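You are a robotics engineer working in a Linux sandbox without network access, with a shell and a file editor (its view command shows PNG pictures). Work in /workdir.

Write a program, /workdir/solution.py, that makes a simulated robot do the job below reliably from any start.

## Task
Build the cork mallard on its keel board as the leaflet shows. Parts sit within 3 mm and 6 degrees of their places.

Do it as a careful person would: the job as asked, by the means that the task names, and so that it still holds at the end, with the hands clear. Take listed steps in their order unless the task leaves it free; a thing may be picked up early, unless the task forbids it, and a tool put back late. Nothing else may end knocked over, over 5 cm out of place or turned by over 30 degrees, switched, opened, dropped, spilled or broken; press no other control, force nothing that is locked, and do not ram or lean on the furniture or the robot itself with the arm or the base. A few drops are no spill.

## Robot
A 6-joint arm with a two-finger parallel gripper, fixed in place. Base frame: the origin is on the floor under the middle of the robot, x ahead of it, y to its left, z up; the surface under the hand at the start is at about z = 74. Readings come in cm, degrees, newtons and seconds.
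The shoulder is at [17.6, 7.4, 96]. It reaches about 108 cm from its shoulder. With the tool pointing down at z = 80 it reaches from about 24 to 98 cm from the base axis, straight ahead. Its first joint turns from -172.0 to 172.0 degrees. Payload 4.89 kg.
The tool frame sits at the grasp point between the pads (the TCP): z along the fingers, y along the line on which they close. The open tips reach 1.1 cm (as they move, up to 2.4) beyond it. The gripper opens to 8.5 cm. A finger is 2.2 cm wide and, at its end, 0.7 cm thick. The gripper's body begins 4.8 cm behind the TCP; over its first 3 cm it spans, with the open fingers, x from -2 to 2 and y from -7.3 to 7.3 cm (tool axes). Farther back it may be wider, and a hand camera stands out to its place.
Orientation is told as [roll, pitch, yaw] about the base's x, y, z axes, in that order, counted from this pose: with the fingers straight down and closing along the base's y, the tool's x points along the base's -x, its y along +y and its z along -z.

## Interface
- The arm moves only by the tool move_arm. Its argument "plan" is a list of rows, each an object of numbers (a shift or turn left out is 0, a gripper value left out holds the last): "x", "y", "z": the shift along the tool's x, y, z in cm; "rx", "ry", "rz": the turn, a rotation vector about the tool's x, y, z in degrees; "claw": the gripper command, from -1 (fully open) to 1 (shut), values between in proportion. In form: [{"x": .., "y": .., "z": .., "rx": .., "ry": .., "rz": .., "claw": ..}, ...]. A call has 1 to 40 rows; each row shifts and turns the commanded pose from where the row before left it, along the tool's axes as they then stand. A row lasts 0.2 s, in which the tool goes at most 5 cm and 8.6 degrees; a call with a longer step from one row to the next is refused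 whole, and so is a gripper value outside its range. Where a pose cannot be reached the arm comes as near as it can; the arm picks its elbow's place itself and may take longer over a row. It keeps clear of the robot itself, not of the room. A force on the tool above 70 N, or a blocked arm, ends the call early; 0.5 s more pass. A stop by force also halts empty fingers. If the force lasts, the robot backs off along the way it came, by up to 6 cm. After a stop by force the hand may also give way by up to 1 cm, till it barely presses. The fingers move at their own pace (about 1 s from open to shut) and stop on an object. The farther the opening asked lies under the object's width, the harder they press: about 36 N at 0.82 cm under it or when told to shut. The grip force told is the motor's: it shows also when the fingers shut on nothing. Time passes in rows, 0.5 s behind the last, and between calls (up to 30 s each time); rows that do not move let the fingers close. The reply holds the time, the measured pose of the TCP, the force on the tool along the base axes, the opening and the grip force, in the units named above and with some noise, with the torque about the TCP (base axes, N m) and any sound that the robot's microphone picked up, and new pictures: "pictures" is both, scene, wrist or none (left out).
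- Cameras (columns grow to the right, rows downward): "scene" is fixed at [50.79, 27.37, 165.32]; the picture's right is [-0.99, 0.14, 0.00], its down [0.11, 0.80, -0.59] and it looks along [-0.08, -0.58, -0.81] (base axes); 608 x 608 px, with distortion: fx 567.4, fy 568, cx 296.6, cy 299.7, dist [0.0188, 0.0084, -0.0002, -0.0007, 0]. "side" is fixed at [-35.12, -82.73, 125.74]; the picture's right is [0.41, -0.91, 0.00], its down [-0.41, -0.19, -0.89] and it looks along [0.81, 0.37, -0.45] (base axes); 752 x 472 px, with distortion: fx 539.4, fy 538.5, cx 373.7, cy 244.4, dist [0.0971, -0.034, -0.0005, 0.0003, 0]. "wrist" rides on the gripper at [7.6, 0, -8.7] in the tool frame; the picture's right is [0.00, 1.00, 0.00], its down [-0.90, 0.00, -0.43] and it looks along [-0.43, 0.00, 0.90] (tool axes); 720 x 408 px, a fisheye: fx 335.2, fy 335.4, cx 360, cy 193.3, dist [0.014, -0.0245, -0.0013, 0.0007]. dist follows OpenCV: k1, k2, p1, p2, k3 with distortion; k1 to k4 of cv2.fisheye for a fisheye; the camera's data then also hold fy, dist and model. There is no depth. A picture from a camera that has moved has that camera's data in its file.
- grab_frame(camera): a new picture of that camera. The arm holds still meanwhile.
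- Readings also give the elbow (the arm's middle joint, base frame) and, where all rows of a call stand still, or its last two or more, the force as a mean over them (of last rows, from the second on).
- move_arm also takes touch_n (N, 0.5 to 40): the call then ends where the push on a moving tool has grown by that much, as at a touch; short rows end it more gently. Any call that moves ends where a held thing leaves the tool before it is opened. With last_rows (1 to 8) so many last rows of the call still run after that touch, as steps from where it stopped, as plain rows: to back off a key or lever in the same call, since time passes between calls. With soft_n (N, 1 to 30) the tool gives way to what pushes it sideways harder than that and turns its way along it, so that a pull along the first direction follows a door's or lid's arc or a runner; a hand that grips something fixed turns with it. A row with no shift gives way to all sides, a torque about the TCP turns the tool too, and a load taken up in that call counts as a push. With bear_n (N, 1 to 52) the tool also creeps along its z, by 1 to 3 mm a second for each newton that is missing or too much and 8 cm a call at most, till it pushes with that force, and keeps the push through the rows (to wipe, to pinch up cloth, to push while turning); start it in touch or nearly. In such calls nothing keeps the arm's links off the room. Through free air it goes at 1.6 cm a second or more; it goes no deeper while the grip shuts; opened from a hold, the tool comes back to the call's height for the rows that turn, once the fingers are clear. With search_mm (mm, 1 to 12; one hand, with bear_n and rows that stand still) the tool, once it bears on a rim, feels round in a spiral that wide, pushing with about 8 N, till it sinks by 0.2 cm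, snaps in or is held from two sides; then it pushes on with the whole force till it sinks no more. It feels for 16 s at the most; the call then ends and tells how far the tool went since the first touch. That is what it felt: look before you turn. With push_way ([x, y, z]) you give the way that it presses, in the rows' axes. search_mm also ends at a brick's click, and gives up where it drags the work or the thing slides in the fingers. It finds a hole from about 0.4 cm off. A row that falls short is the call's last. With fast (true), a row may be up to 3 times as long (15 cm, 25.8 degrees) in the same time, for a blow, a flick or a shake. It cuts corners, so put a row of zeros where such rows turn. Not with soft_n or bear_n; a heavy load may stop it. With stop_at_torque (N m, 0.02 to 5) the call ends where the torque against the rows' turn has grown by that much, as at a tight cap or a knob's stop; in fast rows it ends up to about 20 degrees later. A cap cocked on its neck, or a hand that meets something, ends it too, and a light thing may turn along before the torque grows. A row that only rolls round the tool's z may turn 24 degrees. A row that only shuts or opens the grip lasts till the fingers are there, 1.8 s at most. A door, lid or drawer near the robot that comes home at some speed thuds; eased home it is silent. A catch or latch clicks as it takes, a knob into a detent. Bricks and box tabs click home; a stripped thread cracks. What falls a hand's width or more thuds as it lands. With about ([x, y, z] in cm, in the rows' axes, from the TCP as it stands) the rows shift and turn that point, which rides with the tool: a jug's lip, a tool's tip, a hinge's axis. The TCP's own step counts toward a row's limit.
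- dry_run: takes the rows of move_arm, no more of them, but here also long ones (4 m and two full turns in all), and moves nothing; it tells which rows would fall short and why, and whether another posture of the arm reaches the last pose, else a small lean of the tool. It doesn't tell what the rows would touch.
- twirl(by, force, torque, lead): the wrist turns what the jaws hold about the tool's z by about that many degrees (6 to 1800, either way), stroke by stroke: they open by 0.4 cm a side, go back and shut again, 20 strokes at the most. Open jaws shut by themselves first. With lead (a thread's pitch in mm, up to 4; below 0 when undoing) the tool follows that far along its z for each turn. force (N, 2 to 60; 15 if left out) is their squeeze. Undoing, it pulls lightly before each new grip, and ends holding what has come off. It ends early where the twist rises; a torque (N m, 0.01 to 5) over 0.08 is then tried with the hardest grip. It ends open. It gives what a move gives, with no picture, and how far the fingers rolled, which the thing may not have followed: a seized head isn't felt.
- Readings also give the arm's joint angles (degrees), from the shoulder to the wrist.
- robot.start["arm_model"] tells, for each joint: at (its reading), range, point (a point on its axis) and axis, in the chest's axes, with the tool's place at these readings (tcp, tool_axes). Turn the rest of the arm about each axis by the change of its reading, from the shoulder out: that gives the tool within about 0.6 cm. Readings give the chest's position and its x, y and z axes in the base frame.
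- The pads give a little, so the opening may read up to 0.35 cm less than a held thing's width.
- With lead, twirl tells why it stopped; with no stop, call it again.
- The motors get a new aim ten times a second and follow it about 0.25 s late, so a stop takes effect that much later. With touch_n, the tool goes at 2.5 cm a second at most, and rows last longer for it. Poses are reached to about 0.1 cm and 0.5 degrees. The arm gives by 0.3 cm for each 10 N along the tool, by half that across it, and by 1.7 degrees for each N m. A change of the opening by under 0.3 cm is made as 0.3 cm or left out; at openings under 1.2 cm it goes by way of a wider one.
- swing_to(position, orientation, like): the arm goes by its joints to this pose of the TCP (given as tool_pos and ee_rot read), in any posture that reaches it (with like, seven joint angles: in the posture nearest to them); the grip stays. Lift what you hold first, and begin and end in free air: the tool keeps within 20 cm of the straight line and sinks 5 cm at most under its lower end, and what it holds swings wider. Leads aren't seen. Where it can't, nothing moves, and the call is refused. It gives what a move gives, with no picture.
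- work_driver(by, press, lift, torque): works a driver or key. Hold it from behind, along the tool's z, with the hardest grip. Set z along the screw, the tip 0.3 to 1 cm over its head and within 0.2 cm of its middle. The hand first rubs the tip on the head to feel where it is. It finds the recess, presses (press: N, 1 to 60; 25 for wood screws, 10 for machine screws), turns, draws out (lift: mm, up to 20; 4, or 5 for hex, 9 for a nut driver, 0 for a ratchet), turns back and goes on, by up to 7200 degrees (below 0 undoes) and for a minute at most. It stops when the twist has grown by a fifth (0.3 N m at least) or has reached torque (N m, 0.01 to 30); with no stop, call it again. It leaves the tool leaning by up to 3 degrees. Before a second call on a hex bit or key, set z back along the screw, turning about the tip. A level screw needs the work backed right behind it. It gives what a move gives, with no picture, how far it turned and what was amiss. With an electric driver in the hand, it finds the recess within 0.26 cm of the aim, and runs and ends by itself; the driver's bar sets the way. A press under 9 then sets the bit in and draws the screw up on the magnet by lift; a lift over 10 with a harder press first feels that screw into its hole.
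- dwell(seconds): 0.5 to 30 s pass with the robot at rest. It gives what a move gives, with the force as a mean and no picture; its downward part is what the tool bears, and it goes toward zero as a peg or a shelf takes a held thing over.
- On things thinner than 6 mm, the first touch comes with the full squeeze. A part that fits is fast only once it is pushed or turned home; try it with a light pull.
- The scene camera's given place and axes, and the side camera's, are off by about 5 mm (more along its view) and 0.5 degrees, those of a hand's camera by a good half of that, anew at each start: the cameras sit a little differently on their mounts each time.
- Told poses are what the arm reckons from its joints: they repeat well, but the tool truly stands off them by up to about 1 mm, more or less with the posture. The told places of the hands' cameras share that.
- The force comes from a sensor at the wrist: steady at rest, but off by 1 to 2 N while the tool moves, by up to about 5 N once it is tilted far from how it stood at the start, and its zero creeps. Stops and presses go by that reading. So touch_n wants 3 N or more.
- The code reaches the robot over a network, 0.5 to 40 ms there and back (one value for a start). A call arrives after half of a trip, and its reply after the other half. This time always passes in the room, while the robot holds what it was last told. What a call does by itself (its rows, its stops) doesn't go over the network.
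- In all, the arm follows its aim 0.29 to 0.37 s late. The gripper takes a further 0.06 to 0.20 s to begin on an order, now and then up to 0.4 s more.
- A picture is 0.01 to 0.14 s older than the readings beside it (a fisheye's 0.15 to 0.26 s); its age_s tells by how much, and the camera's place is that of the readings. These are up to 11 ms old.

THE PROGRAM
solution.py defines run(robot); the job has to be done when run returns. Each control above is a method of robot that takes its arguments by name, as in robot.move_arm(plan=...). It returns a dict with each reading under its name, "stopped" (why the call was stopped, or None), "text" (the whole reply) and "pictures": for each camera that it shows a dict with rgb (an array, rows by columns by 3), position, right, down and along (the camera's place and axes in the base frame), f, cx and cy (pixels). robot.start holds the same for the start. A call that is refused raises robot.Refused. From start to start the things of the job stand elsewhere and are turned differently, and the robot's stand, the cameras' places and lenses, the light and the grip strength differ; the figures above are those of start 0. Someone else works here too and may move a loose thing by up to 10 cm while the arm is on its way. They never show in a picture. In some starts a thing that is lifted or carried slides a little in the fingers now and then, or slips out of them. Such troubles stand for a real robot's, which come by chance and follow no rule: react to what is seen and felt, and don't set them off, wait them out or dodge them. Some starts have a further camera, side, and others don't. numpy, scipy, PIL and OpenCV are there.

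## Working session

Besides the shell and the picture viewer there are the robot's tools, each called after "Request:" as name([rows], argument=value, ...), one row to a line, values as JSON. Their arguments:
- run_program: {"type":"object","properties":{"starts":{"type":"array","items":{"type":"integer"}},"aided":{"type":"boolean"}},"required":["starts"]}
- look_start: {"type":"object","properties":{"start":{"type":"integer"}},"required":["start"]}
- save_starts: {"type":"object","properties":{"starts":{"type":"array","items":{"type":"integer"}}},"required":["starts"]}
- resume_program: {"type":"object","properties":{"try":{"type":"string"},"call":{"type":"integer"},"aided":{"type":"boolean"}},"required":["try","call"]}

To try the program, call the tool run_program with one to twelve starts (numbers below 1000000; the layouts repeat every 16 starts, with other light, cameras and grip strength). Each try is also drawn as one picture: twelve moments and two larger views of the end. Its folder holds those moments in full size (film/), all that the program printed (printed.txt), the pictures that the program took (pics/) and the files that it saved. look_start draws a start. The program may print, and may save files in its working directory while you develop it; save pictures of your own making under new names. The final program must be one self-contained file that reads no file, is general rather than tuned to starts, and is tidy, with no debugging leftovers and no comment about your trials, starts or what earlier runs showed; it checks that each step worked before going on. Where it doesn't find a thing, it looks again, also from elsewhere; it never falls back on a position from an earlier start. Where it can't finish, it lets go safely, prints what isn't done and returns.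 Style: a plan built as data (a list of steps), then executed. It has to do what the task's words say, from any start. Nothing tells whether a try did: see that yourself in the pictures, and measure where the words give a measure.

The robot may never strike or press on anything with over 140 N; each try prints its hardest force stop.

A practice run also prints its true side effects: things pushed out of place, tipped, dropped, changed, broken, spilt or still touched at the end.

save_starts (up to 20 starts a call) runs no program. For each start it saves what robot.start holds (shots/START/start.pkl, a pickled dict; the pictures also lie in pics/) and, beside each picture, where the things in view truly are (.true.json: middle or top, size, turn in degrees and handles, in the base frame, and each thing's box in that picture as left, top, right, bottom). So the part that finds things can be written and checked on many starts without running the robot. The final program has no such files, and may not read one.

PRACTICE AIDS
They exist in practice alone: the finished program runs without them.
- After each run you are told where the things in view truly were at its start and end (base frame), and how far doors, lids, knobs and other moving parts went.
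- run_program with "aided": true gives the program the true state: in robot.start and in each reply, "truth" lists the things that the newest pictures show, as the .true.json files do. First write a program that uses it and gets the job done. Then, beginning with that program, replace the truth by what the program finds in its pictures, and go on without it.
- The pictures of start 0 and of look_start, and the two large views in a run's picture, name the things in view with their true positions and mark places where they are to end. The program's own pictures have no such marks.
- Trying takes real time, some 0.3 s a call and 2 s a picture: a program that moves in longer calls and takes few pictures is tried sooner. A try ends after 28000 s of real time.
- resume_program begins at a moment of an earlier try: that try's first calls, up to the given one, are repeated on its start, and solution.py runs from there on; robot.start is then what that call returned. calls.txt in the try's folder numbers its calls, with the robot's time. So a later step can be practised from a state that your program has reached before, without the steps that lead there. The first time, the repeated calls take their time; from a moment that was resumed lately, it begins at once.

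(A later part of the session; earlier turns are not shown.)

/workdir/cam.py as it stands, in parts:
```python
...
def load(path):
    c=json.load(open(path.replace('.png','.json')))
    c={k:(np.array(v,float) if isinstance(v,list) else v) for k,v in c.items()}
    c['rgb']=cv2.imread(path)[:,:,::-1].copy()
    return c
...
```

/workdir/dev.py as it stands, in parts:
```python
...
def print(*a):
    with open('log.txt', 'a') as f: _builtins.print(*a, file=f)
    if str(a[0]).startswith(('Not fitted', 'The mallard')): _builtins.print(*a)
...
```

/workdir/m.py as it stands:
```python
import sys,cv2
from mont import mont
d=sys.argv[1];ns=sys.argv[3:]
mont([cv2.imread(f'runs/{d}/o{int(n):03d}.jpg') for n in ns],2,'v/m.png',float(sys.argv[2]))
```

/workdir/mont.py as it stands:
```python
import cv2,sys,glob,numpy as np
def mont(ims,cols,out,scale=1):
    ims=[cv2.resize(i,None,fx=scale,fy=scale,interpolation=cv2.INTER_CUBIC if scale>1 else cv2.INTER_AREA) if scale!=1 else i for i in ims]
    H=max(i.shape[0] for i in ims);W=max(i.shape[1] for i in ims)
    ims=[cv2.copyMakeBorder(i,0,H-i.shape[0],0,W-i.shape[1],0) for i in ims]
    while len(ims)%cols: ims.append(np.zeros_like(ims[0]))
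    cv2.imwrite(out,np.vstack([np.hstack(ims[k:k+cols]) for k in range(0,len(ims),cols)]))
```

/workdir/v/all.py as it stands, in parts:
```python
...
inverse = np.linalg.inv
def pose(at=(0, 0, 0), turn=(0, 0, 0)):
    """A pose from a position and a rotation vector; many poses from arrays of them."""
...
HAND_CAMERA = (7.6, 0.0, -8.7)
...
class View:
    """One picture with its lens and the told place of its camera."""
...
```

```bash
cd /workdir && cat src/j_build.py; cat dev.py | head -150
```

```text
# ---------------------------------------------------------------- building

class Builder(Worker):
    """Carries out the steps of a plan."""

    TRIES = 20
    SLIDING = (0.05, 0.03, 0.12, 0.5, 1.5, 0.5)  # how freely a part shifts and turns in the fingers, in the tool's axes
    # Small shifts to try in turn where a hole doesn't take its pin; a part that is on one pin turns about it.
    NUDGES = [(0, 0), (0, 0), (-0.13, 0), (0, 0.13), (0, -0.13), (0.13, 0), (-0.18, 0.18), (0.18, -0.18),
              (-0.18, -0.18), (0.18, 0.18)]

    def __init__(self, robot, plan):
        super().__init__(robot, plan)
        self.failed = []
        self.duck_in_doubt = False

    def persist(self, name, tries, action, *arguments):
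        """Repeat an action till it runs through without trouble; False if it never does."""
        for _ in range(tries):
            try:
                action(*arguments)
                return True
            except (Trouble, self.robot.Refused) as trouble:
                print(f"{name}: {trouble}")
        return False

    def carry_out(self):
        """Do the steps in their order, as far as they can be done, and leave the hand empty and clear."""
        bench, tries = self.bench, Counter()
        if self.persist("finding the kit", 3, self.get_bearings):
            for step in bench.steps_left:
                self.persist(step.kind.name, 5, self.plan_ahead, step)
            while bench.steps_left and tries[len(bench.steps_left)] < self.TRIES:
                tries[len(bench.steps_left)] += 1
                self.persist(bench.steps_left[0].kind.name, 1, self.try_next_step)
        if not self.persist("letting go", 3, self.empty_hand) and self.load:
            self.persist("letting go", 1, self.lower_and_let_go)
        self.persist("clearing away", 2, self.stand_clear)

    def chooser(self, step, *movable):
        return Chooser(self.arm, self.bench, step, movable, self.failed)

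    def chooser_when_due(self, step, *movable):
        return Chooser(self.arm, self.bench.when_due(step.kind), step, movable, self.failed)

    def plan_ahead(self, step):
        """Move a small part away now, if the duck beside it will be too high to take it by the time that it is due."""
        def hemmed_in(part):
            return not self.chooser_when_due(step, *self.bench.loose).fitting_grasp(part)

        self.empty_hand()
        guess = self.bench.next_part(step.kind)
        if guess and not step.kind.large and (guess.lost or hemmed_in(guess)) and hemmed_in(part := self.locate(step)):
            self.lay_ready(step, part)

    def try_next_step(self):
        """Put right what the last try has left, and try the next step."""
        self.empty_hand()
        if self.duck_in_doubt:
            self.check_duck()
            self.duck_in_doubt = False
        self.fit(self.bench.steps_left[0])

    def fit(self, step):
        """One try at a step, from finding the part to seeing it in its place."""
        part = self.locate(step)
        if not self.sits(part, step):
            grasp = self.chooser(step, part).fitting_grasp(part)
            if not grasp:
                self.lay_ready(step, part)
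                raise Trouble("it had to be laid ready first")
            self.pick(grasp)
            self.insert(step)
            self.let_go()
            self.arm.set_opening(FULL_OPENING)
            seen = self.seek_at_seat(self.finder([self.arm.view()]), part.kind, self.nearest_seat(part, step))
            if not self.sits(seen, step):
                part.quality = 0.0
                raise Trouble("it isn't seen in its place")
            part.place = seen.place
        seat = self.nearest_seat(part, step)
        part.place = seat @ flat(0, 0, 0, yaw_of(inverse(seat) @ part.place))
        self.bench.add_to_duck(part)
        print(f"{part.kind.name}: in its place")

    def seek_at_seat(self, finder, kind, seat):
        """The part as it shows at its seat: lying level there, unless the pictures clearly tell otherwise."""
        level = finder.refine(kind, seat, (0.15, 0.15, 0, 0, 0, 2))
        free = finder.refine(kind, level.place, (0.3, 0.3, 0.3, 2, 2, 3))
        return level if level.quality > 0.75 * free.quality else free

    def nearest_seat(self, part, step):
        return min(self.bench.seats(step), key=lambda seat: norm(turn_of(inverse(seat) @ part.place)))

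    def sits(self, part, step):
        """Whether the part is seen at its seat; it can't truly lie deeper than that, though it may seem to."""
        off = inverse(self.nearest_seat(part, step)) @ part.place
        miss = apply(off, part.kind.shape.middle) - part.kind.shape.middle
        miss -= np.clip(miss @ step.way, 0, 0.2) * step.way
        return part.quality > 0.35 and norm(miss) < 0.28 and norm(turn_of(off) * (1, 1, part.kind is not WEIGHT)) < 5

    # ---- finding the part

    def locate(self, step):
        """A part for the step, measured from close by; it may have been moved since it was last seen."""
        bench, kind = self.bench, step.kind
        for _ in range(3):
            guess = bench.next_part(kind)
            if guess is None or guess.lost:
                guess = self.search_for(step, guess)
            if self.sits(guess, step):
                return guess
            guess.quality = 0.0
            chooser = self.chooser(step, guess)
            grasp = bench.stands_flat(guess) and (chooser.fitting_grasp(guess) or chooser.fetching_grasp(guess))
            if grasp:
                finder = self.finder([self.look_from(backed_off(grasp.tool, LOOK_BACK))])
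                finds = finder.search(kind, bench.top, cells_near(guess.middle, 12), most=2)
                finds.append(finder.refine(kind, bench.set_flat(guess), (1, 1, 0, 0, 0, 8)))
            else:
                views = self.look_round(guess.middle, 7 + 0.6 * kind.shape.radius)
                finds = Hunt(kind, views, self.mount, bench).search(cells_near(guess.middle, 3 + kind.shape.radius), guess)
            finds = best_first(finds, 0.45)
            bench.take_in(finds)
            for part in finds:
                if part in bench.loose and norm(part.middle - guess.middle) < 2.5:
                    return part
        raise Trouble("it wasn't found where it seemed to be")

    def search_for(self, step, lost):
        """Seek a part that may lie any way: round where it was lost, then over the whole table."""
        bench, kind = self.bench, step.kind
        for spots in [None] * bool(lost) + self.SURVEYS:
            if spots:
                views, cells = self.survey(bench.built[0].middle, spots), distances_from(bench.cells) < 5
            else:
                views, cells = self.look_round(bench.ground_below(lost.middle) + EZ, 18), cells_near(lost.middle, 25)
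            self.take_stock(views, but=kind)
            seated = self.seek_at_seat(self.finder(views), kind, bench.seats(step)[0])
            bench.take_in(best_first([seated, *Hunt(kind, views, self.mount, bench).search(cells)], 0.3))
            part = bench.next_part(kind)
            if part and not part.lost:
                return next((thing for thing in bench.loose if thing.kind is kind and self.sits(thing, step)), part)
        raise Trouble("it wasn't found")

    # ---- taking and leaving

    def lay_ready(self, step, part):
        """Bring a part that can't be fitted from where it lies into the open, and more upright."""
        for movable in ([part], self.bench.loose):
            if grasp := self.chooser(step, *movable).fetching_grasp(part):
                self.pick(grasp)
                self.empty_hand()
                return
        raise Trouble("there is no room to take it")

    def pick(self, grasp):
        arm, part = self.arm, grasp.load.part
        arm.set_opening(grasp.load.width + GRIP_PLAY)
        self.failed.append(grasp.tool)
        self.travel(backed_off(grasp.tool, APPROACH))
        arrived = self.move(grasp.tool, step=0.5, touch_n=6)
        if arrived:
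            arm.set_opening(0)
        if not arrived or abs(arm.opening - grasp.load.width) > min(0.7, grasp.load.width / 2):
            part.quality = 0.0
            arm.set_opening(grasp.load.width + GRIP_PLAY)
            self.withdraw()
            raise Trouble("the fingers didn't close on it" if arrived else "the fingers met something")
        self.failed.pop()
        self.load = grasp.load._replace(hold=inverse(arm.tool) @ part.place, width=arm.opening)
        self.gauge_load()

    def load_view(self):
        view = self.arm.view()
        self.watch_load()
        return view

    def fit_load(self, view, spread, slide=(0, 0, 0), turn=(0, 0, 0)):
        """Fit the load to the view, beginning with that slide and turn from where it is thought to be."""
        load = self.load
        pivot = view.tool @ pose((0, 0, tip_reach(load.width) - load.depth))
        start = Thing(load.part.kind, pivot @ pose(slide, turn) @ inverse(pivot) @ view.tool @ load.hold)
        screens = higher_than(start, self.bench.built)
        return fit_shape(start.kind.shape, start.place, [view], self.mount, spread, pivot, screens)

    def gauge_load(self):
        """Measure the load as it was gripped. If it stands on the table its tilt is known, and that shows by how
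        much later pictures of it will be off."""
        part, view = self.load.part, self.load_view()
        if self.bench.stands_flat(part):
            fit = fit_shape(part.kind.shape, part.place, [view], self.mount, (0.2, 0.2, 0, 0, 0, 3), pose(view.tool[:3, 3]))
            if fit.score > 0.5:
                self.load = self.load._replace(hold=inverse(view.tool) @ fit.place)
                free = self.fit_load(view, self.SLIDING)
                self.load = self.load._replace(bias=inverse(fit.place) @ free.place, score=free.score)
                return
        self.measure_load(view, (0.3, 0.3, 0.3, 4, 4, 4))

    def measure_load(self, view=None, spread=SLIDING):
        """See whether and how the load has slid, swung or rolled in the fingers."""
        view = view or self.load_view()
        fit = self.fit_load(view, spread)
        if fit.score < 0.8 * self.load.score:
            others = [self.fit_load(view, spread, slide, swing * EY)
                      for slide in 0.4 * np.array([0 * EX, EZ, EX, -EX]) for swing in (0, -5, 5, -11, 11)]
            others += [self.fit_load(view, (*spread[:5], 6), turn=roll * EZ) for roll in range(-45, 45, 15)]
            fit = max([fit] + [other for other in others if other.score > fit.score + 0.08], key=lambda one: one.score)
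        if fit.score < 0.35:
            raise Trouble("it can't be made out in the fingers")
        self.load = self.load._replace(hold=inverse(view.tool) @ fit.place @ inverse(self.load.bias))

    def let_go(self, distance=LOOK_BACK):
        load, self.load = self.load, None
        load.part.place = self.arm.tool @ load.hold
        self.arm.set_opening(self.arm.opening + RELEASE_PLAY)
        self.withdraw(distance)

    def empty_hand(self):
        """Put the load, if any, down on the table, as ready for its step as its hold allows."""
        if not self.load:
            return
        part = self.load.part
        landing = self.chooser_when_due(self.bench.step_for(part.kind), part).landing(self.load)
        if not landing:
            self.lower_and_let_go()
            return
        self.failed.append(landing.tool)
        self.travel(shifted(landing.tool, APPROACH * EZ))
        self.failed.pop()
        self.move(shifted(landing.tool, EZ), step=1.0, touch_n=6)
        self.move(landing.tool, step=0.25, touch_n=4)
        self.let_go(leeway(part.kind))
        if not self.bench.stands_flat(part):
            part.place, part.quality = landing.place, 0.0

    def lower_and_let_go(self):
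        """Leave the load on whatever is below it."""
        part, arm = self.load.part, self.arm
        self.move(shifted(arm.aim, -EZ * max(self.room().height(arm.aim, arm.opening, self.load), 0)), step=0.3, touch_n=4)
        self.let_go()
        part.quality = 0.0

    def stand_clear(self):
        height = self.bench.top + self.SURVEY_HEIGHT - self.arm.aim[2, 3]
        self.travel(self.arm.within_reach(shifted(self.arm.aim, EZ * max(height, 0))))

    # ---- fitting

    def insert(self, step):
        """Ease the load onto its pins, one after the other, and on to its seat."""
        seat = self.nearest_seat(Thing(step.kind, self.held), step)
        first = step.holes[0]
        if not self.is_threaded(step, seat, first):
            seat = self.chooser(step, self.load.part).best_seat(self.load)
            if seat is None:
                raise Trouble("it can't be fitted as it is held")
            self.travel(seat @ pose(-(first.mouth + HOVER) * step.way) @ inverse(self.load.hold))
            self.measure_load()
        try:
            for hole in step.holes:
                if not self.is_threaded(step, seat, hole):
                    seat = self.thread(step, seat, hole)
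            self.push_home(step, seat)
        except Trouble:
            if self.load:
                self.duck_in_doubt = True
                self.advance(step, seat, first.at, first.mouth + HOVER, step=0.5)
            raise

    @property
    def held(self):
        return self.arm.tool @ self.load.hold

    def offset(self, step, seat, point):
        """How far that point of the load is from where it belongs: along its way, and across it."""
        miss = point - apply(inverse(seat) @ self.held, point)
        return miss @ step.way, norm(np.cross(miss, step.way))

    def is_threaded(self, step, seat, hole):
        along, across = self.offset(step, seat, hole.at)
        return -0.6 < along < hole.mouth - 0.3 and across < 0.5

    def advance(self, job, seat, point, distance, **options):
        """Move along the way till that point is so far from its seat; False if it touched something."""
        way = seat[:3, :3] @ job.way
        return self.move(shifted(self.arm.aim, (self.offset(job, seat, point)[0] - distance) * way), **options)

    def line_up(self, step, seat, point):
        """Turn and shift the load across its way till it is in line with the seat; that point keeps its distance."""
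        if not self.chooser(step, self.load.part).can_fit(self.load):
            raise Trouble("it has slid too far in the fingers")
        wanted = seat @ pose(-self.offset(step, seat, point)[0] * step.way)
        for _ in range(3):
            if (max(self.offset(step, seat, hole.at)[1] for hole in step.holes) < 0.06
                    and norm(turn_of(inverse(seat) @ self.held)) < 0.8):
                break
            self.move(wanted @ inverse(self.held) @ self.arm.aim, step=0.3, touch_n=6)

    def thread(self, step, seat, hole):
        """Get the hole just onto its pin; returns the seat as it was felt."""
        first = np.array(step.holes[0].at)
        for ahead, aside in self.NUDGES:
            if hole is step.holes[0]:
                tried = seat @ pose(ahead * np.cross(step.way, EY) + aside * EY)
            else:
                tried = seat @ pose(first, np.degrees(aside / max(norm(hole.at - first), 7)) * EZ) @ pose(-first)
            self.advance(step, tried, hole.at, hole.mouth + 0.5, step=0.3, touch_n=6)
            self.line_up(step, tried, hole.at)
            self.advance(step, tried, hole.at, hole.mouth - 0.55, step=0.15, touch_n=5)
            self.measure_load()
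            if self.is_threaded(step, tried, hole):
                return tried
        raise Trouble("it doesn't go onto its pin")

    def push_home(self, step, seat):
        """Push the threaded load on till it is felt to rest; it may hang on its pins at first."""
        point = np.mean([hole.at for hole in step.holes], 0)
        for _ in range(3):
            self.advance(step, seat, point, 0.35, step=0.3, touch_n=6)
            if self.advance(step, seat, point, -0.5, step=0.1, touch_n=4):
                raise Trouble("its seat isn't felt")
            self.measure_load()
            left = self.offset(step, seat, point)[0]
            if left < 0.22:
                return
            self.advance(step, seat, point, left + 0.2, step=0.3)
            self.line_up(step, seat, point)
        if left > 0.4:
            raise Trouble("it doesn't go home")


def run(robot):
    builder = Builder(robot, PLAN)
    builder.carry_out()
    left = [step.kind.name for step in builder.bench.steps_left]
    print("Not fitted: " + ", ".join(left) if left else "The mallard is built.")


# ======== development logging
import time as _time, pickle as _pickle
np.set_printoptions(suppress=True, linewidth=220, precision=2)
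_T0 = _time.process_time()
import builtins as _builtins
def print(*a):
    with open('log.txt', 'a') as f: _builtins.print(*a, file=f)
    if str(a[0]).startswith(('Not fitted', 'The mallard')): _builtins.print(*a)
def _P(T): return f'{np.round(T[:3,3],2)} {np.round(turn_of(T),1)}'
def _overlay(name, view, mount, things, screens=()):
    im = np.ascontiguousarray(np.clip(view.rgb, 0, 255).astype(np.uint8)[:, :, ::-1])
    S = 1.5
    im = cv2.resize(im, None, fx=S, fy=S, interpolation=cv2.INTER_CUBIC)
    for t in things:
        m = match_edges(view, mount, t.kind.shape, t.place, 3, screens)
        if m is None: continue
        for q, o, w in zip(m.pixels - m.offset[:, None] * m.outward, m.offset, m.weight):
            col = (0, 0, 255) if w < .1 else (0, 255, 0) if abs(o) < .7 else (255, 0, 255)
            cv2.circle(im, tuple(np.round(((q + .5) * S - .5) * 16).astype(int)), 16, col, -1, cv2.LINE_AA, 4)
    _overlay.n += 1
    cv2.putText(im, f'{_overlay.n} {name}', (150, 30), 0, .9, (0, 255, 255), 2)
    cv2.imwrite(f'o{_overlay.n:03d}.jpg', im, [cv2.IMWRITE_JPEG_QUALITY, 85])
    return _overlay.n
_overlay.n = 0
_state = {}
_follow = Arm.follow
def follow(self, poses, **options):
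    ok = _follow(self, poses, **options)
    o = self.reading
    want = poses[-1]
    if 'pictures' not in options or not ok:
        _state['calls'] = _state.get('calls', 0)
        print(f"      m{len(poses):3d} t{o['clock']:.0f} {o['tool_pos']} {o['ee_rot']} d{self.tool[:3,3]-want[:3,3]} {np.round(turn_of(self.tool@inverse(want)),1)} F{self.force} w{o['gripper_width']}",
              options or '', (o['stopped'] or '')[:60], [l for l in o['text'].split('\n') if l.startswith('heard')] or '')
    if abs(self.roll(self.tool) - o['joint angles'][6]) > 3: print('      !! roll', self.roll(self.tool), o['joint angles'])
    return ok
Arm.follow = follow
_view = Arm.view
def view(self):
    v = _view(self); _state['view'] = v
    v.raw = {k: self.reading[k] for k in ('tool_pos', 'ee_rot', 'gripper_width', 'pictures')}
    v.truth = self.reading.get('truth')
    return v
Arm.view = view
_search = Finder.search
def _desc(r): return [f'q{a.quality:.2f} {a.middle} yaw{yaw_of(a.place):.0f} tilt{a.tilt:.0f}' for a in r]
def search(self, kind, *a, **k):
    t = _time.process_time(); _state['quiet'] = True
    r = _search(self, kind, *a, **k); _state['quiet'] = False
    n = ''
    if r and len(self.views) == 1 and self.views[0].tool is not None:
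        n = [_overlay(kind.name + ' search', v, self.mount, r[:1]) for v in self.views]
    print(f'    {"search" if len(self.views) == 1 else "  stock"} {kind.name} views={len(self.views)} {_time.process_time()-t:.1f}s', _desc(r), n)
    return r
Finder.search = search
_hunt = Hunt.search
def hunt(self, cells, guess=None):
    t = _time.process_time()
    r = _hunt(self, cells, guess)
    n = [_overlay(self.kind.name + ' hunt', v, self.mount, r[:1], self.known) for v in self.views]
    _state['free'] = _state.get('free', 0) + 1
    b = self.bench
    _pickle.dump(dict(kind=self.kind.name, views=[v.raw for v in self.views], truth=[v.truth for v in self.views], mount=self.mount, top=b.top, cells=np.packbits(cells), table=np.packbits(b.cells),
                      guess=guess and guess.place, standing=[(t.kind.name, t.place) for t in b.standing], loose=[(t.kind.name, t.place, t.quality) for t in b.loose]), open(f"free{_state['free']:02d}.pkl", 'wb'))
    u = []
    for a in r:
        if all(mismatch(self.kind, a.place, o.place) > 1 for o in u): u.append(a)
    print(f"    HUNT{_state['free']} {self.kind.name} {_time.process_time()-t:.1f}s low{r[0].heights.min()-b.top:.1f}", _desc(u[:2]), f'o{n[0]}')
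    return r
Hunt.search = hunt
_refine = Finder.refine
def refine(self, kind, place, spread, **options):
    r = _refine(self, kind, place, spread, **options)
    if not _state.get('quiet'):
        n = _overlay(kind.name + ' refine', self.views[0], self.mount, [r], higher_than(r, self.screens))
        step = _state.get('step'); b = _state['builder']
        ref = b.nearest_seat(r, step) if step and step.kind is kind else place
        print(f'    refine {kind.name} q{r.quality:.2f} colour{self.colour_fit(kind, r.place[None])[0]:.2f} mid{(r.middle-apply(ref,kind.shape.middle))@ref[:3,:3]} {_P(inverse(ref) @ r.place)} o{n}')
    return r
Finder.refine = refine
_fit_shape = fit_shape
def fit_shape(*a, **k):
    f = _fit_shape(*a, **k); _state.setdefault('scores', []).append(f.score)
    if k.get('mount_spread'): print('    keel', _P(f.place), round(f.score, 2), f.mount)
    return f
def _held_log(name):
    inner = getattr(Builder, name)
    def outer(self, *a):
        before = self.load.hold; _state['scores'] = []
        try: inner(self, *a)
        finally:
            if self.load and _state['scores']:
                held = Thing(self.load.part.kind, self.held @ self.load.bias)
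                n = _overlay(held.kind.name + ' held', _state['view'], self.mount, [held], higher_than(held, self.bench.built))
                seat = self.nearest_seat(held, _state['step']); sc = _state['scores']
                piv = pose((0, 0, tip_reach(self.load.width) - self.load.depth))
                print(f"    {name[:5]} s{sc[0]:.2f}/{max(sc):.2f} change {_P(inverse(piv) @ self.load.hold @ inverse(before) @ piv)}",
                      'seat ' + _P(inverse(seat) @ self.held) if norm(held.middle - seat[:3, 3]) < 14 and name[0] == 'm' else 'bias ' + _P(self.load.bias), f'o{n}')
    setattr(Builder, name, outer)
_held_log('measure_load'); _held_log('gauge_load')
_fit = Builder.fit
def _ahead(self, step):
    _state['step'] = step
    return _plan_ahead(self, step)
_plan_ahead = Builder.plan_ahead; Builder.plan_ahead = _ahead
def fit(self, step):
    _state['step'] = step
    print(f'== {step.kind.name} cpu {_time.process_time()-_T0:.0f}')
    return _fit(self, step)
Builder.fit = fit
def _traced(cls, name):
    inner = getattr(cls, name)
    def outer(self, *a, **k):
        t = _time.process_time(); r = inner(self, *a, **k)
        t = _time.process_time() - t
        if name.endswith('grasp') and not _state.get('landing') or name == 'landing':
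            print(f'    {name} {t:.1f}s', r and f'cost{r.cost:.2f} lean{angle_between(r.tool[:3,2],-EZ):.0f} {r.tool[:3,3]}', r and name != 'landing' and 'grip ' + _P(inverse(r.load.hold) @ DOWN) or '')
        return r
    setattr(cls, name, outer)
for _n in ('fitting_grasp', 'fetching_grasp'): _traced(Chooser, _n)
_landing = Chooser.landing
def landing(self, load):
    _state['landing'] = True
    try: return _landing(self, load)
    finally: _state['landing'] = False
Chooser.landing = landing; _traced(Chooser, 'landing')
_init = Builder.__init__
def init(self, *a):
    _init(self, *a); _state['builder'] = self
Builder.__init__ = init
_run = run
def run(robot):
    _run(robot)
    b = _state['builder']
    if len(b.bench.built) > 1:
        K = b.bench.built[1].place
        print('KEEL', *np.round([*K[:3, 3], yaw_of(K)], 2), 'clock', b.arm.reading['clock'], 'cpu', round(_time.process_time() - _T0))
```

```bash
cd /workdir && grep -n -B22 -A6 "can't be made out" runs/018_start44/log.txt | cut -c1-230 | head -60; echo; grep -n -B22 -A6 "can't be made out" runs/018_start47/log.txt | cut -c1-230 | head -60; python m.py 018_start44 0.6 39 40 && cp v/m.png v/m44.png; python m.py 018_start47 0.6 47 48 && cp v/m.png v/m47.png
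```

```text
147-      m 13 t221 [62.81, -47.69, 83.0] [-0.1, 0.2, 44.5] d[-0.06  0.08  0.11] [ 0.1  0.3 -0.1] F[ 0.3  0.3 -0.8] w2.77 {'touch_n': 6}  
148-      m 10 t223 [62.81, -47.71, 82.66] [0.0, 0.1, 44.5] d[-0.06  0.06  0.65] [ 0.3  0.3 -0.1] F[0.3 0.1 0.3] w2.77 {'touch_n': 4} stopped in row 7: the force on the tool changed by as much a 
149-    measu s0.74/0.74 change [-0.05  0.04 -0.01] [ 0. -0.  0.] seat [-0.01 -0.02  0.06] [-0.  -0.  -0.2] o34
150-      m  2 t226 [62.81, -47.7, 82.66] [0.0, 0.1, 44.5] d[-0.06  0.07  0.  ] [ 0.3  0.3 -0.1] F[ 0.27  0.02 -0.02] w3.8   
151-      m  5 t228 [62.8, -47.68, 88.64] [0.0, 0.1, 44.5] d[-0.04  0.05 -0.02] [ 0.3  0.3 -0.1] F[-0.2  0.   0. ] w3.8   
152-      m  2 t229 [62.81, -47.68, 88.64] [0.0, 0.1, 44.5] d[-0.03  0.05 -0.02] [ 0.3  0.3 -0.1] F[-0.18  0.18 -0.04] w8.51   
153-    refine dark cork ring q0.58 colour0.59 mid[ 0.04 -0.02  0.  ] [ 0.04 -0.01  0.  ] [ 0.   0.  -0.3] o35
154-    refine dark cork ring q0.58 colour0.59 mid[ 0.04 -0.01  0.03] [ 0.05 -0.01  0.02] [-0.  -0.2 -0.2] o36
155-dark cork ring: in its place
156-== notched cork ring cpu 19
157-    fitting_grasp 0.0s cost0.00 lean0 [ 38.92 -79.81  76.64] grip [0.5  4.05 2.69] [  0.  -0. 180.]
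158-      m 21 t236 [38.86, -79.73, 82.54] [-0.1, 0.2, -70.4] d[-0.06  0.08 -0.1 ] [0.2 0.2 0.2] F[-0.1  0.1  0.4] w8.51   
159-    search notched cork ring views=1 0.1s ['q0.77 [ 43.03 -78.93  74.83] yaw110 tilt0'] [37]
160-    refine notched cork ring q0.78 colour0.81 mid[36.45 12.5  -7.68] [36.7  12.65 -7.68] [  -0.    -0.  -115.2] o38
161-    fitting_grasp 0.0s cost0.00 lean0 [ 39.11 -80.01  76.64] grip [0.5  4.05 2.69] [  0.  -0. 180.]
162-      m  2 t238 [38.87, -79.74, 82.56] [-0.1, 0.2, -70.4] d[-0.05  0.07 -0.08] [0.2 0.2 0.2] F[-0.01 -0.04  0.27] w4.22   
163-      m  2 t240 [39.05, -79.9, 80.62] [-0.1, 0.2, -70.4] d[-0.06  0.11 -0.02] [0.2 0.2 0.1] F[ 0.2 -0.1  0.1] w4.22   
164-      m  9 t242 [39.05, -79.91, 76.57] [-0.1, 0.2, -70.4] d[-0.06  0.1  -0.07] [0.2 0.2 0.1] F[0.  0.2 0.4] w4.22 {'touch_n': 6}  
165-      m  2 t244 [39.05, -79.91, 76.58] [-0.1, 0.2, -70.3] d[-0.06  0.1  -0.06] [0.2 0.2 0.2] F[ 0.04 -0.01  0.45] w2.51   
166-    gauge s0.89/0.93 change [-0.04 -0.03 -0.01] [-0.  0.  0.] bias [ 0.   -0.   -0.03] [ 0.2 -0.1 -0. ] o39
167-      m 25 t251 [62.68, -47.65, 90.65] [0.3, 0.2, 45.0] d[-0.02  0.04  0.03] [0.3 0.3 0.1] F[0.  0.1 0. ] w2.11   
168-    measu s0.32/0.32 change [-0.  0.  0.] [-0.  0. -0.] seat [ 0.01 -0.06  6.42] [-0.4 -0.   0.1] o40
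169:notched cork ring: it can't be made out in the fingers
170-    landing 0.3s cost0.88 lean0 [ 40.56 -68.27  76.57] 
171-      m 19 t257 [40.54, -68.19, 80.59] [0.0, 0.5, -29.5] d[-0.02  0.08  0.02] [0.2 0.2 0.3] F[ 0.3 -0.1 -0.2] w2.11   
172-      m  4 t259 [40.5, -68.19, 77.86] [0.0, 0.5, -29.5] d[-0.06  0.08  0.29] [0.2 0.2 0.3] F[ 0.6 -0.3  1.1] w2.11 {'touch_n': 6} stopped in row 4: the force on the tool changed by as much a 
173-      m  7 t260 [40.5, -68.19, 77.86] [0.0, 0.5, -29.5] d[-0.06  0.08  1.29] [0.2 0.2 0.3] F[ 0.5 -0.6  1. ] w2.11 {'touch_n': 4} stopped in row 3: the force on the tool changed by as much a 
174-      m  2 t262 [40.5, -68.18, 77.85] [0.0, 0.5, -29.5] d[-0.06  0.09 -0.01] [0.2 0.2 0.3] F[ 0.43 -0.25  0.68] w3.14   
175-      m  9 t264 [40.68, -68.24, 91.93] [0.0, 0.5, -29.5] d[ 0.07  0.03 -0.01] [0.2 0.2 0.3] F[ 0.   0.3 -0.1] w3.14   
--
186-    refine notched cork ring q0.13 colour0.10 mid[-0.01  0.11  0.  ] [-0.01  0.11  0.  ] [ 0.   0.  -0.1] o41
187-    refine notched cork ring q0.20 colour0.15 mid[ 0.01 -0.01 -0.53] [ 0.05  0.   -0.54] [ 0.7 -2.7  1.1] o42
188-    HUNT1 notched cork ring 1.7s low-0.2 ['q0.85 [ 42.84 -64.92  74.68] yaw150 tilt0', 'q0.48 [ 42.96 -64.99  74.64] yaw-30 tilt179'] o43
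189-    fitting_grasp 0.0s cost0.04 lean0 [ 40.53 -68.27  76.47] grip [0.5  4.05 2.69] [  0.   0. 180.]
190-      m 13 t286 [40.49, -68.28, 82.46] [0.4, 0.4, -29.6] d[-0.03  0.02 -0.01] [0.3 0.3 0.4] F[ 0.3 -0.1  0.2] w8.51   
191-    search notched cork ring views=1 0.1s ['q0.81 [ 42.85 -64.97  74.83] yaw150 tilt0'] [46]
192-    refine notched cork ring q0.81 colour0.81 mid[26.75  2.41 -7.68] [26.88  2.57 -7.68] [  0.    0.  -74.7] o47
193-    fitting_grasp 0.0s cost0.00 lean0 [ 40.54 -68.31  76.64] grip [0.5  4.05 2.69] [  0.  -0. 180.]
194-      m  2 t289 [40.51, -68.27, 82.48] [0.4, 0.4, -29.7] d[-0.01  0.03  0.01] [0.3 0.3 0.3] F[0.28 0.23 0.25] w4.19   
195-      m  2 t290 [40.53, -68.27, 80.68] [0.4, 0.3, -29.7] d[-0.01  0.04  0.04] [0.5 0.1 0.4] F[0.4 0.1 0.3] w4.19   
196-      m  9 t292 [40.51, -68.21, 76.66] [-0.1, 0.3, -29.7] d[-0.03  0.1   0.02] [0.1 0.3 0.4] F[-0.2 -0.2  0.5] w4.19 {'touch_n': 6}  
197-      m  2 t294 [40.51, -68.21, 76.67] [-0.1, 0.3, -29.7] d[-0.03  0.1   0.03] [0.1 0.3 0.4] F[-0.25 -0.01  0.73] w2.51   
198-    gauge s0.92/0.94 change [-0.05  0.05 -0.  ] [ 0.  -0.  -0.1] bias [ 0.    0.   -0.01] [ 0.3  0.  -0. ] o48
199-      m 21 t300 [62.67, -47.48, 90.71] [0.5, 0.2, 45.2] d[-0.03  0.18 -0.01] [0.5 0.4 0.3] F[ 0.3  0.  -0.2] w2.51   
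200-    measu s0.93/0.93 change [ 0.03 -0.01  0.04] [-0. -0.  0.] seat [-0.05 -0.16  6.38] [-0.6  0.1  0.2] o49
201-      m  4 t303 [62.64, -47.49, 89.92] [0.2, 0.6, 45.2] d[-0.06  0.11 -0.01] [-0.   0.4  0.3] F[0.1 0.1 0.2] w2.51 {'touch_n': 6}  
202-      m  2 t304 [62.72, -47.69, 89.98] [0.0, -0.1, 45.2] d[-0.06  0.05 -0.01] [0.3 0.2 0.5] F[ 0.6  0.4 -0.6] w2.21 {'touch_n': 6}  
203-      m  2 t305 [62.71, -47.59, 89.94] [-0.3, 0.3, 44.7] d[-0.07  0.09 -0.04] [0.2 0.  0.2] F[ 0.2  0.1 -0.5] w2.21 {'touch_n': 6}  
204-      m  2 t306 [62.73, -47.59, 90.07] [0.0, 0.5, 44.7] d[-0.06  0.13  0.05] [ 0.2  0.2 -0.1] F[ 0.3 -0.3 -0.3] w2.21 {'touch_n': 6}  
205-      m  9 t308 [62.71, -47.62, 88.79] [0.1, 0.6, 45.0] d[-0.08  0.1  -0.04] [0.2 0.4 0.2] F[-0.7  1.1 -0.3] w2.15 {'touch_n': 5}  
206-    measu s0.27/0.33 change [0. 0. 0.] [-0. -0.  0.] seat [ 0.01 -0.01  4.42] [-0.2 -0.2  0. ] o50
207-      m  5 t312 [62.74, -47.63, 90.72] [0.1, 0.6, 45.2] d[-0.05  0.09 -0.03] [0.2 0.4 0.4] F[-0.2  0.  -0.7] w2.15   
208:notched cork ring: it can't be made out in the fingers
209-    landing 0.3s cost0.89 lean0 [ 40.62 -68.27  76.71] 
210-      m 19 t316 [40.59, -68.26, 80.79] [0.0, 0.8, -29.4] d[-0.03  0.01  0.08] [0.3 0.3 0.3] F[0.1 0.2 0.5] w0.0  stopped in row 19: the held thing left the tool; the command 
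211-notched cork ring: it slipped from the fingers
212-      m 15 t320 [60.21, -44.48, 93.77] [-0.1, 0.2, -29.9] d[ 0.03  0.01 -0.01] [0.  0.2 0.1] F[0.05 0.34 0.31] w0.0   
213-      m  2 t322 [60.16, -44.46, 93.77] [0.0, 0.0, -29.9] d[-0.02  0.03 -0.01] [-0.   0.   0.1] F[-0.11 -0.07  0.24] w8.48   
214-      m 12 t327 [60.18, -44.47, 93.8] [-0.1, -0.1, -119.9] d[0.   0.02 0.02] [-0.   0.1  0.1] F[ 0.  -0.2  0.3] w8.48   

169-      m 13 t255 [55.8, -47.67, 82.77] [0.2, 0.2, 44.8] d[-0.01 -0.03 -0.07] [-0.   0.2 -0.1] F[-0.4  0.3 -0.4] w2.81 {'touch_n': 6}  
170-      m 10 t256 [55.84, -47.62, 82.56] [0.2, 0.0, 44.8] d[0.03 0.02 0.53] [ 0.1  0.1 -0.1] F[-0.8  0.4  0.8] w2.81 {'touch_n': 4} stopped in row 6: the force on the tool changed by as much a 
171-    measu s0.72/0.73 change [ 0.02 -0.   -0.01] [-0.  -0.1  0. ] seat [-0.    0.    0.11] [-0.5  0.2 -0.2] o42
172-      m  2 t259 [55.84, -47.62, 82.56] [0.1, 0.0, 44.8] d[0.03 0.02 0.  ] [ 0.   0.  -0.1] F[-0.41  0.08  0.42] w3.8   
173-      m  4 t261 [55.81, -47.62, 88.6] [0.1, 0.0, 44.8] d[-0.    0.03  0.04] [ 0.   0.  -0.1] F[-0.5  0.1 -0.4] w3.8   
174-      m  2 t263 [55.81, -47.62, 88.61] [0.1, 0.0, 44.8] d[-0.    0.03  0.05] [ 0.   0.  -0.1] F[-0.37  0.04 -0.45] w8.48   
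175-    refine dark cork ring q0.49 colour0.44 mid[0.02 0.   0.  ] [0.02 0.   0.  ] [ 0.   0.  -0.2] o43
176-    refine dark cork ring q0.49 colour0.42 mid[0.03 0.02 0.03] [0.03 0.01 0.03] [-0.2 -0.1 -0.1] o44
177-dark cork ring: in its place
178-== notched cork ring cpu 25
179-    fitting_grasp 0.0s cost0.00 lean0 [ 34.9  -82.98  76.61] grip [0.5  4.05 2.69] [  0.  -0. 180.]
180-      m 16 t268 [34.87, -82.94, 82.59] [0.0, 0.0, -30.8] d[-0.03  0.04 -0.02] [ 0.  -0.  -0.1] F[-0.5  0.6  0. ] w8.48   
181-    search notched cork ring views=1 0.1s ['q0.77 [ 37.11 -79.81  74.8 ] yaw149 tilt0'] [45]
182-    refine notched cork ring q0.77 colour0.75 mid[36.41 13.56 -7.68] [36.54 13.72 -7.68] [  0.    0.  -75.7] o46
183-    fitting_grasp 0.0s cost0.00 lean0 [ 34.77 -83.13  76.61] grip [0.5  4.05 2.69] [  0.  -0. 180.]
184-      m  2 t271 [34.88, -82.94, 82.62] [0.0, 0.0, -30.8] d[-0.02  0.04  0.01] [ 0.  -0.  -0.1] F[-0.54  0.4   0.03] w4.16   
185-      m  2 t272 [34.72, -83.11, 80.65] [0.0, 0.0, -30.8] d[-0.05  0.02  0.04] [ 0.  -0.  -0.2] F[ 0.   0.2 -0.1] w4.16   
186-      m  9 t274 [34.72, -83.1, 76.61] [0.0, 0.0, -30.8] d[-0.05  0.03  0.  ] [ 0.  -0.  -0.2] F[ 0.1 -0.1  0.2] w4.16 {'touch_n': 6}  
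187-      m  2 t276 [34.71, -83.09, 76.62] [0.0, 0.0, -30.8] d[-0.06  0.04  0.01] [ 0.  -0.  -0.2] F[-0.08 -0.2   0.27] w2.52   
188-    gauge s0.87/0.94 change [-0.01 -0.    0.01] [-0.  0. -0.] bias [-0.   -0.   -0.03] [ 0.1  0.  -0.1] o47
189-      m 24 t282 [55.77, -47.55, 90.77] [-0.1, -0.1, 44.7] d[0.02 0.02 0.09] [-0.  -0.1 -0.2] F[-0.5 -0.1  0.1] w2.13   
190-    measu s0.34/0.34 change [0. 0. 0.] [-0.  0. -0.] seat [-0.04  0.    6.44] [ 0.1  0.1 -0.2] o48
191:notched cork ring: it can't be made out in the fingers
192-    landing 0.3s cost0.94 lean0 [ 32.05 -62.41  76.63] 
193-      m 18 t289 [32.02, -62.37, 80.65] [0.3, -0.1, 89.4] d[-0.03  0.04  0.02] [ 0.1  0.3 -0.3] F[-0.1  0.2  0.1] w2.13   
194-      m  4 t291 [32.04, -62.41, 77.83] [0.3, -0.1, 89.4] d[-0.01  0.    0.2 ] [ 0.1  0.3 -0.3] F[-0.6  0.3  0.8] w2.13 {'touch_n': 6} stopped in row 4: the force on the tool changed by as much a 
195-      m  6 t292 [32.04, -62.4, 77.84] [0.3, -0.1, 89.4] d[-0.01  0.01  1.21] [ 0.1  0.3 -0.3] F[-0.6  0.7  1. ] w2.13 {'touch_n': 4} stopped in row 3: the force on the tool changed by as much a 
196-      m  2 t294 [32.04, -62.4, 77.84] [0.3, -0.1, 89.4] d[-0.01  0.01  0.  ] [ 0.1  0.3 -0.3] F[-0.41  0.47  1.  ] w3.12   
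197-      m  9 t296 [32.12, -62.41, 91.87] [0.3, -0.1, 89.4] d[ 0.07  0.   -0.05] [ 0.1  0.3 -0.3] F[-0.6  0.  -0.1] w3.12   
```

View /workdir/v/m44.png

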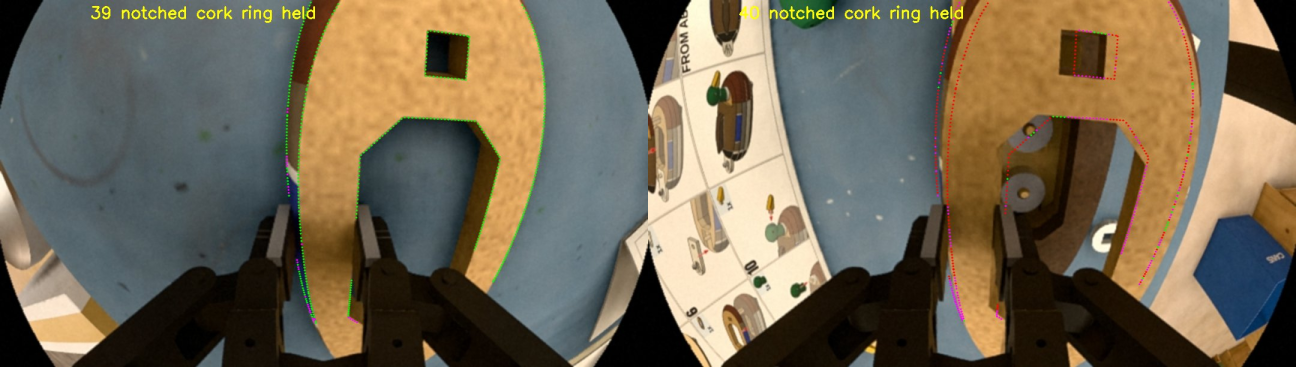

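View /workdir/v/m47.png

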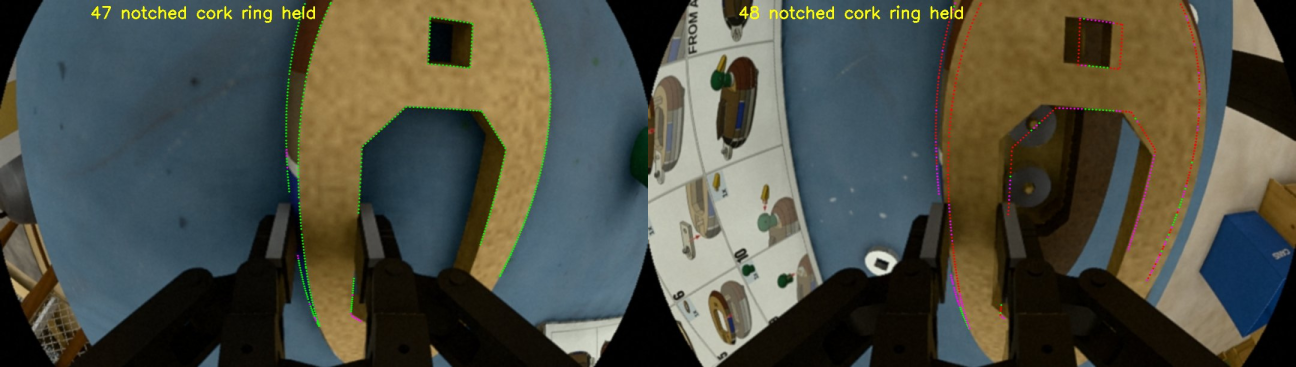

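```bash
cd /workdir && ls runs/018_start44/pics | head -70 | tr '\n' ' '; echo; cat load.py; grep -n "wrist" runs/018_start44/calls.txt | sed -n 25,36p | cut -c1-200; grep "keel \[" runs/018_start44/log.txt runs/018_start47/log.txt
```

```text
000_scene.json 000_scene.png 000_side.json 000_side.png 000_wrist.json 000_wrist.png 001_scene.json 001_scene.png 004_wrist.json 004_wrist.png 007_wrist.json 007_wrist.png 009_wrist.json 009_wrist.png 012_wrist.json 012_wrist.png 014_wrist.json 014_wrist.png 017_wrist.json 017_wrist.png 019_wrist.json 019_wrist.png 028_wrist.json 028_wrist.png 032_wrist.json 032_wrist.png 038_wrist.json 038_wrist.png 042_wrist.json 042_wrist.png 049_wrist.json 049_wrist.png 053_wrist.json 053_wrist.png 058_wrist.json 058_wrist.png 060_wrist.json 060_wrist.png 067_wrist.json 067_wrist.png 070_wrist.json 070_wrist.png 073_wrist.json 073_wrist.png 077_wrist.json 077_wrist.png 082_wrist.json 082_wrist.png 085_wrist.json 085_wrist.png 091_wrist.json 091_wrist.png 093_wrist.json 093_wrist.png 100_wrist.json 100_wrist.png 107_wrist.json 107_wrist.png 111_wrist.json 111_wrist.png 115_wrist.json 115_wrist.png 118_wrist.json 118_wrist.png 123_wrist.json 123_wrist.png 126_wrist.json 126_wrist.png 130_wrist.json 130_wrist.png 
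import glob,pickle,time,os,sys
os.environ.setdefault('OMP_NUM_THREADS','1');os.environ.setdefault('OPENBLAS_NUM_THREADS','1')
exec(compile(''.join(open(f).read() for f in sorted(glob.glob('/workdir/src/[a-z]_*.py'))),'/workdir/v/all.py','exec'))
open('/workdir/v/all.py','w').write(''.join(open(f).read() for f in sorted(glob.glob('/workdir/src/[a-z]_*.py'))))
from mont import mont
np.set_printoptions(suppress=True,linewidth=220,precision=2)
KINDS={k.name:k for k in (KEEL,WEIGHT,TAN_RING,DARK_RING,NOTCHED_RING,TAIL,BACK,COLLAR,HEAD,BILL,LEAFLET)}
OFF={'tail board':(3.15,0),'mallard head':(-.7,0),'bill':(-1.3,0),'keel board':(-.15,0),'leaflet':(0,-9.6),'tan cork ring':(-.1,0),'dark cork ring':(-.1,0),'notched cork ring':(-.1,0),'cork back':(-.1,0)}
def true_things(lists):
    T={}
    for l in lists:
        for t in l: T[(t['name'],round(t['centre'][0]/2),round(t['centre'][1]/2))]=t
    out=[]
    for t in T.values():
        th=Thing(KINDS[t['name']],flat(*t['centre'][:2],78.2 if t['name']=='keel board' else 74,t['yaw'])@flat(*OFF.get(t['name'],(0,0)),0))
        if not any(o.kind is th.kind and norm(o.middle-th.middle)<1 for o in out): out.append(th)
    return out
def err(th,T):
    c=[t for t in T if t.kind is th.kind]
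    if not c: return (99,0)
    t=min(c,key=lambda t:norm(t.middle-th.middle))
    per=360/len(th.kind.turns) if th.kind is not WEIGHT else 1e-3
    return round(norm(t.middle-th.middle),2),round((yaw_of(th.place)-yaw_of(t.place)+per/2)%per-per/2,1)
def wview(r): return View(r['pictures']['wrist'],tool_pose(r),r['gripper_width'])
def overlay(view,mount,things,S=2,screens=()):
    im=cv2.resize(np.clip(view.rgb,0,255).astype(np.uint8)[:,:,::-1],None,fx=S,fy=S,interpolation=cv2.INTER_CUBIC)
    for t in things:
        m=match_edges(view,mount,t.kind.shape,t.place,3,screens)
        if m is None: continue
        for q,o,w in zip(m.pixels-m.offset[:,None]*m.outward,m.offset,m.weight):
            col=(0,0,255) if w<.1 else (0,255,0) if abs(o)<.7 else (255,0,255)
            cv2.circle(im,tuple(np.round(((q+.5)*S-.5)*16).astype(int)),int(9*S),col,-1,cv2.LINE_AA,4)
    return im
SHOW=np.array([(160,90,40),(255,0,255),(255,255,255),(170,230,255),(60,160,230),(20,50,110),(0,100,160),(0,0,0),(255,0,0),(0,200,0),(0,255,255),(90,90,90)],np.uint8)
def crop(view,mount,thing,things,r=45,S=3,sight=None):
    c=view.pixels(apply(inverse(view.camera(mount)),thing.middle)).astype(int)
    im=overlay(view,mount,things,S);lab=SHOW[view.labels]
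    if sight is not None: lab=np.where(sight.ceiling[...,None]>0,lab//2,lab)
    lab=cv2.resize(lab,None,fx=S,fy=S,interpolation=cv2.INTER_NEAREST)
    return [cv2.getRectSubPix(i,(2*r*S,2*r*S),(float(c[0]*S),float(c[1]*S))) for i in (im,lab)]
ALLK={k.name:k for k in (*KINDS.values(),CRADLE,STAND)}
def load_free(path):
    d=pickle.load(open(path,'rb'))
    V=[wview(r) for r in d['views']]
    b=Bench(PLAN); b.top=d['top']
    un=lambda a:np.unpackbits(a)[:MAP.shape[0]*MAP.shape[1]].reshape(MAP.shape[:2])>0
    st=[Thing(ALLK[n],p) for n,p in d['standing']]
    b.leaflet=[t for t in st if t.kind is STAND]; b.built=[t for t in st if t.kind is not STAND]
    b.loose=[Thing(ALLK[n],p,q) for n,p,q in d['loose']]
    b.cells=un(d['table']) if 'table' in d else Finder(V,d['mount']).table_cells(b.top)
    return KINDS[d['kind']],V,d['mount'],b,un(d['cells'])
runs/018_start44/log.txt:    keel [ 60.32 -44.35  78.08] [  -0.    -0.  -135.3] 0.94 [0.01 0.   0.03 0.17 0.14 0.01]
runs/018_start44/log.txt:    keel [ 60.32 -44.35  78.15] [  -0.    -0.  -135.4] 0.95 [ 0.    0.08 -0.04  0.27  0.14  0.03]
runs/018_start47/log.txt:    keel [ 53.29 -44.31  78.29] [  -0.    -0.  -134.7] 0.96 [-0.01  0.24  0.23  0.14 -0.01 -0.05]
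runs/018_start47/log.txt:    keel [ 53.29 -44.31  78.12] [  -0.    -0.  -134.8] 0.95 [-0.03  0.19  0.37  0.22  0.01  0.03]
```

```bash
cd /workdir && ls runs/018_start44/ | head -30 | tr '\n' ' '; echo; head -c 1500 runs/018_start44/calls.txt; echo; cat runs/018_start44/pics/130_wrist.json; grep -n "25[0-3]\.\|24[4-7]\." runs/018_start44/calls.txt | cut -c1-200 | head -20
```

```text
calls.txt film film.png free01.pkl free02.pkl log.txt o001.jpg o002.jpg o003.jpg o004.jpg o005.jpg o006.jpg o007.jpg o008.jpg o009.jpg o010.jpg o011.jpg o012.jpg o013.jpg o014.jpg o015.jpg o016.jpg o017.jpg o018.jpg o019.jpg o020.jpg o021.jpg o022.jpg o023.jpg o024.jpg 
1 0.1 s grab_frame
2 1.5 s move_arm
3 3.0 s move_arm
4 4.0 s move_arm
5 6.9 s move_arm
6 7.9 s move_arm
7 10.8 s move_arm
8 11.9 s move_arm
9 18.2 s move_arm
10 19.3 s move_arm
11 22.0 s move_arm
12 23.0 s move_arm
13 26.1 s move_arm
14 27.1 s move_arm
15 30.2 s move_arm
16 31.2 s move_arm
17 36.7 s move_arm
18 39.0 s move_arm
19 40.6 s move_arm
20 44.1 s move_arm
21 45.5 s move_arm
22 46.6 s move_arm
23 59.7 s move_arm
24 62.0 s move_arm
25 63.0 s move_arm
26 65.0 s move_arm
27 66.1 s move_arm
28 68.5 s move_arm
29 70.0 s move_arm
30 71.0 s move_arm
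31 77.8 s move_arm
32 78.8 s move_arm
33 80.3 s move_arm
34 81.3 s move_arm
35 82.4 s move_arm
36 83.4 s move_arm
37 85.9 s move_arm
38 86.9 s move_arm
39 88.4 s move_arm
40 90.4 s move_arm
41 91.4 s move_arm
42 92.7 s move_arm
43 94.2 s move_arm
44 95.8 s move_arm
45 96.8 s move_arm
46 99.9 s move_arm
47 100.9 s move_arm
48 102.9 s move_arm
49 104.6 s move_arm
50 107.0 s move_arm
51 108.7 s move_arm
52 109.7 s move_arm
53 113.8 s move_arm
54 114.9 s move_arm
55 116.3 s move_arm
56 118.6 s move_arm
57 119.7 s move_arm
58 121.2 s move_arm
59 123.3 s move_arm
60 124.3 s move_arm
61 125.8 s move_arm
62 127.5 s move_arm
63 129.1 s move_arm
64 130.2 s move_arm
65 136.8 s move_arm
66 137.8 s move_arm
67 139.9 s move_arm
68 141.0 s move_arm
69 143.4 s move_arm
70 145.1 s move_arm
71 146.1 s move_arm
72 151.3 s move_arm
73 152.3 s move_arm
74 154.3 s move_arm
75 155.6 s move_arm
76 156.6 s move_arm
77 157.6 s move_arm
78 160.1 s move_arm
{"position": [57.47, -53.16, 97.52], "right": [-0.7059, 0.7083, 0.0077], "down": [0.6405, 0.6336, 0.4339], "along": [0.3024, 0.3112, -0.9009], "f": 335.2, "cx": 360.0, "cy": 193.3, "fy": 335.4, "dist": [0.014, -0.0245, -0.0013, 0.0007], "model": "fisheye", "age_s": 0.183}125:125 244.7 s move_arm
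126:126 250.7 s move_arm
127:127 251.7 s move_arm
```

```bash
cd /workdir && cat > t14.py <<'EOF'
from load import *
import json
from PIL import Image
def pic(run,n,opening):
    d=json.load(open(f'runs/{run}/pics/{n:03d}_wrist.json')); d['rgb']=np.array(Image.open(f'runs/{run}/pics/{n:03d}_wrist.png').convert('RGB'))
    cam=pose(d['position']); cam[:3,:3]=Rotation.from_matrix(np.column_stack([d['right'],d['down'],d['along']])).as_matrix()
    m=pose(HAND_CAMERA); m[:3,:3]=Rotation.from_matrix(np.column_stack([(0,1,0),(-.9,0,-.43),(-.43,0,.9)])).as_matrix()
    return View(d,cam@inverse(m),opening)
if __name__=='__main__':
  for run in ('018_start44','018_start47'):
    for f in sorted(glob.glob(f'runs/{run}/pics/*_wrist.json'))[28:46]:
        n=int(f.split('/')[-1][:3]); print(run,n,pic(run,n,2).tool[:3,3])
EOF
python t14.py
```

```text
018_start44 118 [ 88.61 -23.86  82.62]
018_start44 123 [ 88.55 -23.73  76.62]
018_start44 126 [ 62.77 -47.64  90.73]
018_start44 130 [ 62.83 -47.73  88.84]
018_start44 137 [ 62.83 -47.74  86.42]
018_start44 140 [ 62.81 -47.69  82.63]
018_start44 145 [ 62.81 -47.72  88.63]
018_start44 147 [ 38.88 -79.68  82.51]
018_start44 153 [ 39.06 -79.88  76.51]
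018_start44 156 [ 62.68 -47.67  90.62]
018_start44 165 [ 42.99 -64.93  92.85]
018_start44 167 [ 42.98 -64.99  92.86]
018_start44 169 [ 43.04 -64.9   92.84]
018_start44 172 [ 40.51 -68.24  82.46]
018_start44 178 [ 40.51 -68.21  76.62]
018_start44 180 [ 62.65 -47.51  90.64]
018_start44 186 [ 62.69 -47.65  88.76]
018_start44 192 [ 60.15 -44.43  93.7 ]
018_start47 115 [ 80.93 -30.11  82.49]
018_start47 120 [ 80.96 -30.35  76.54]
018_start47 125 [ 74.84 -32.53  97.89]
018_start47 127 [ 74.91 -32.6   97.91]
018_start47 130 [ 74.96 -32.53  97.87]
018_start47 132 [ 75.13 -34.63  82.39]
018_start47 138 [ 75.12 -34.67  76.48]
018_start47 140 [ 55.86 -47.68  90.51]
018_start47 147 [ 55.87 -47.67  88.75]
018_start47 150 [ 55.84 -47.67  86.22]
018_start47 154 [ 55.83 -47.67  82.52]
018_start47 158 [ 55.82 -47.66  88.53]
018_start47 161 [ 34.89 -82.93  82.6 ]
018_start47 166 [ 34.73 -83.09  76.58]
018_start47 169 [ 55.77 -47.61  90.69]
018_start47 178 [ 28.07 -62.08  92.85]
018_start47 180 [ 28.06 -62.01  92.88]
018_start47 182 [ 28.11 -61.97  92.89]
```

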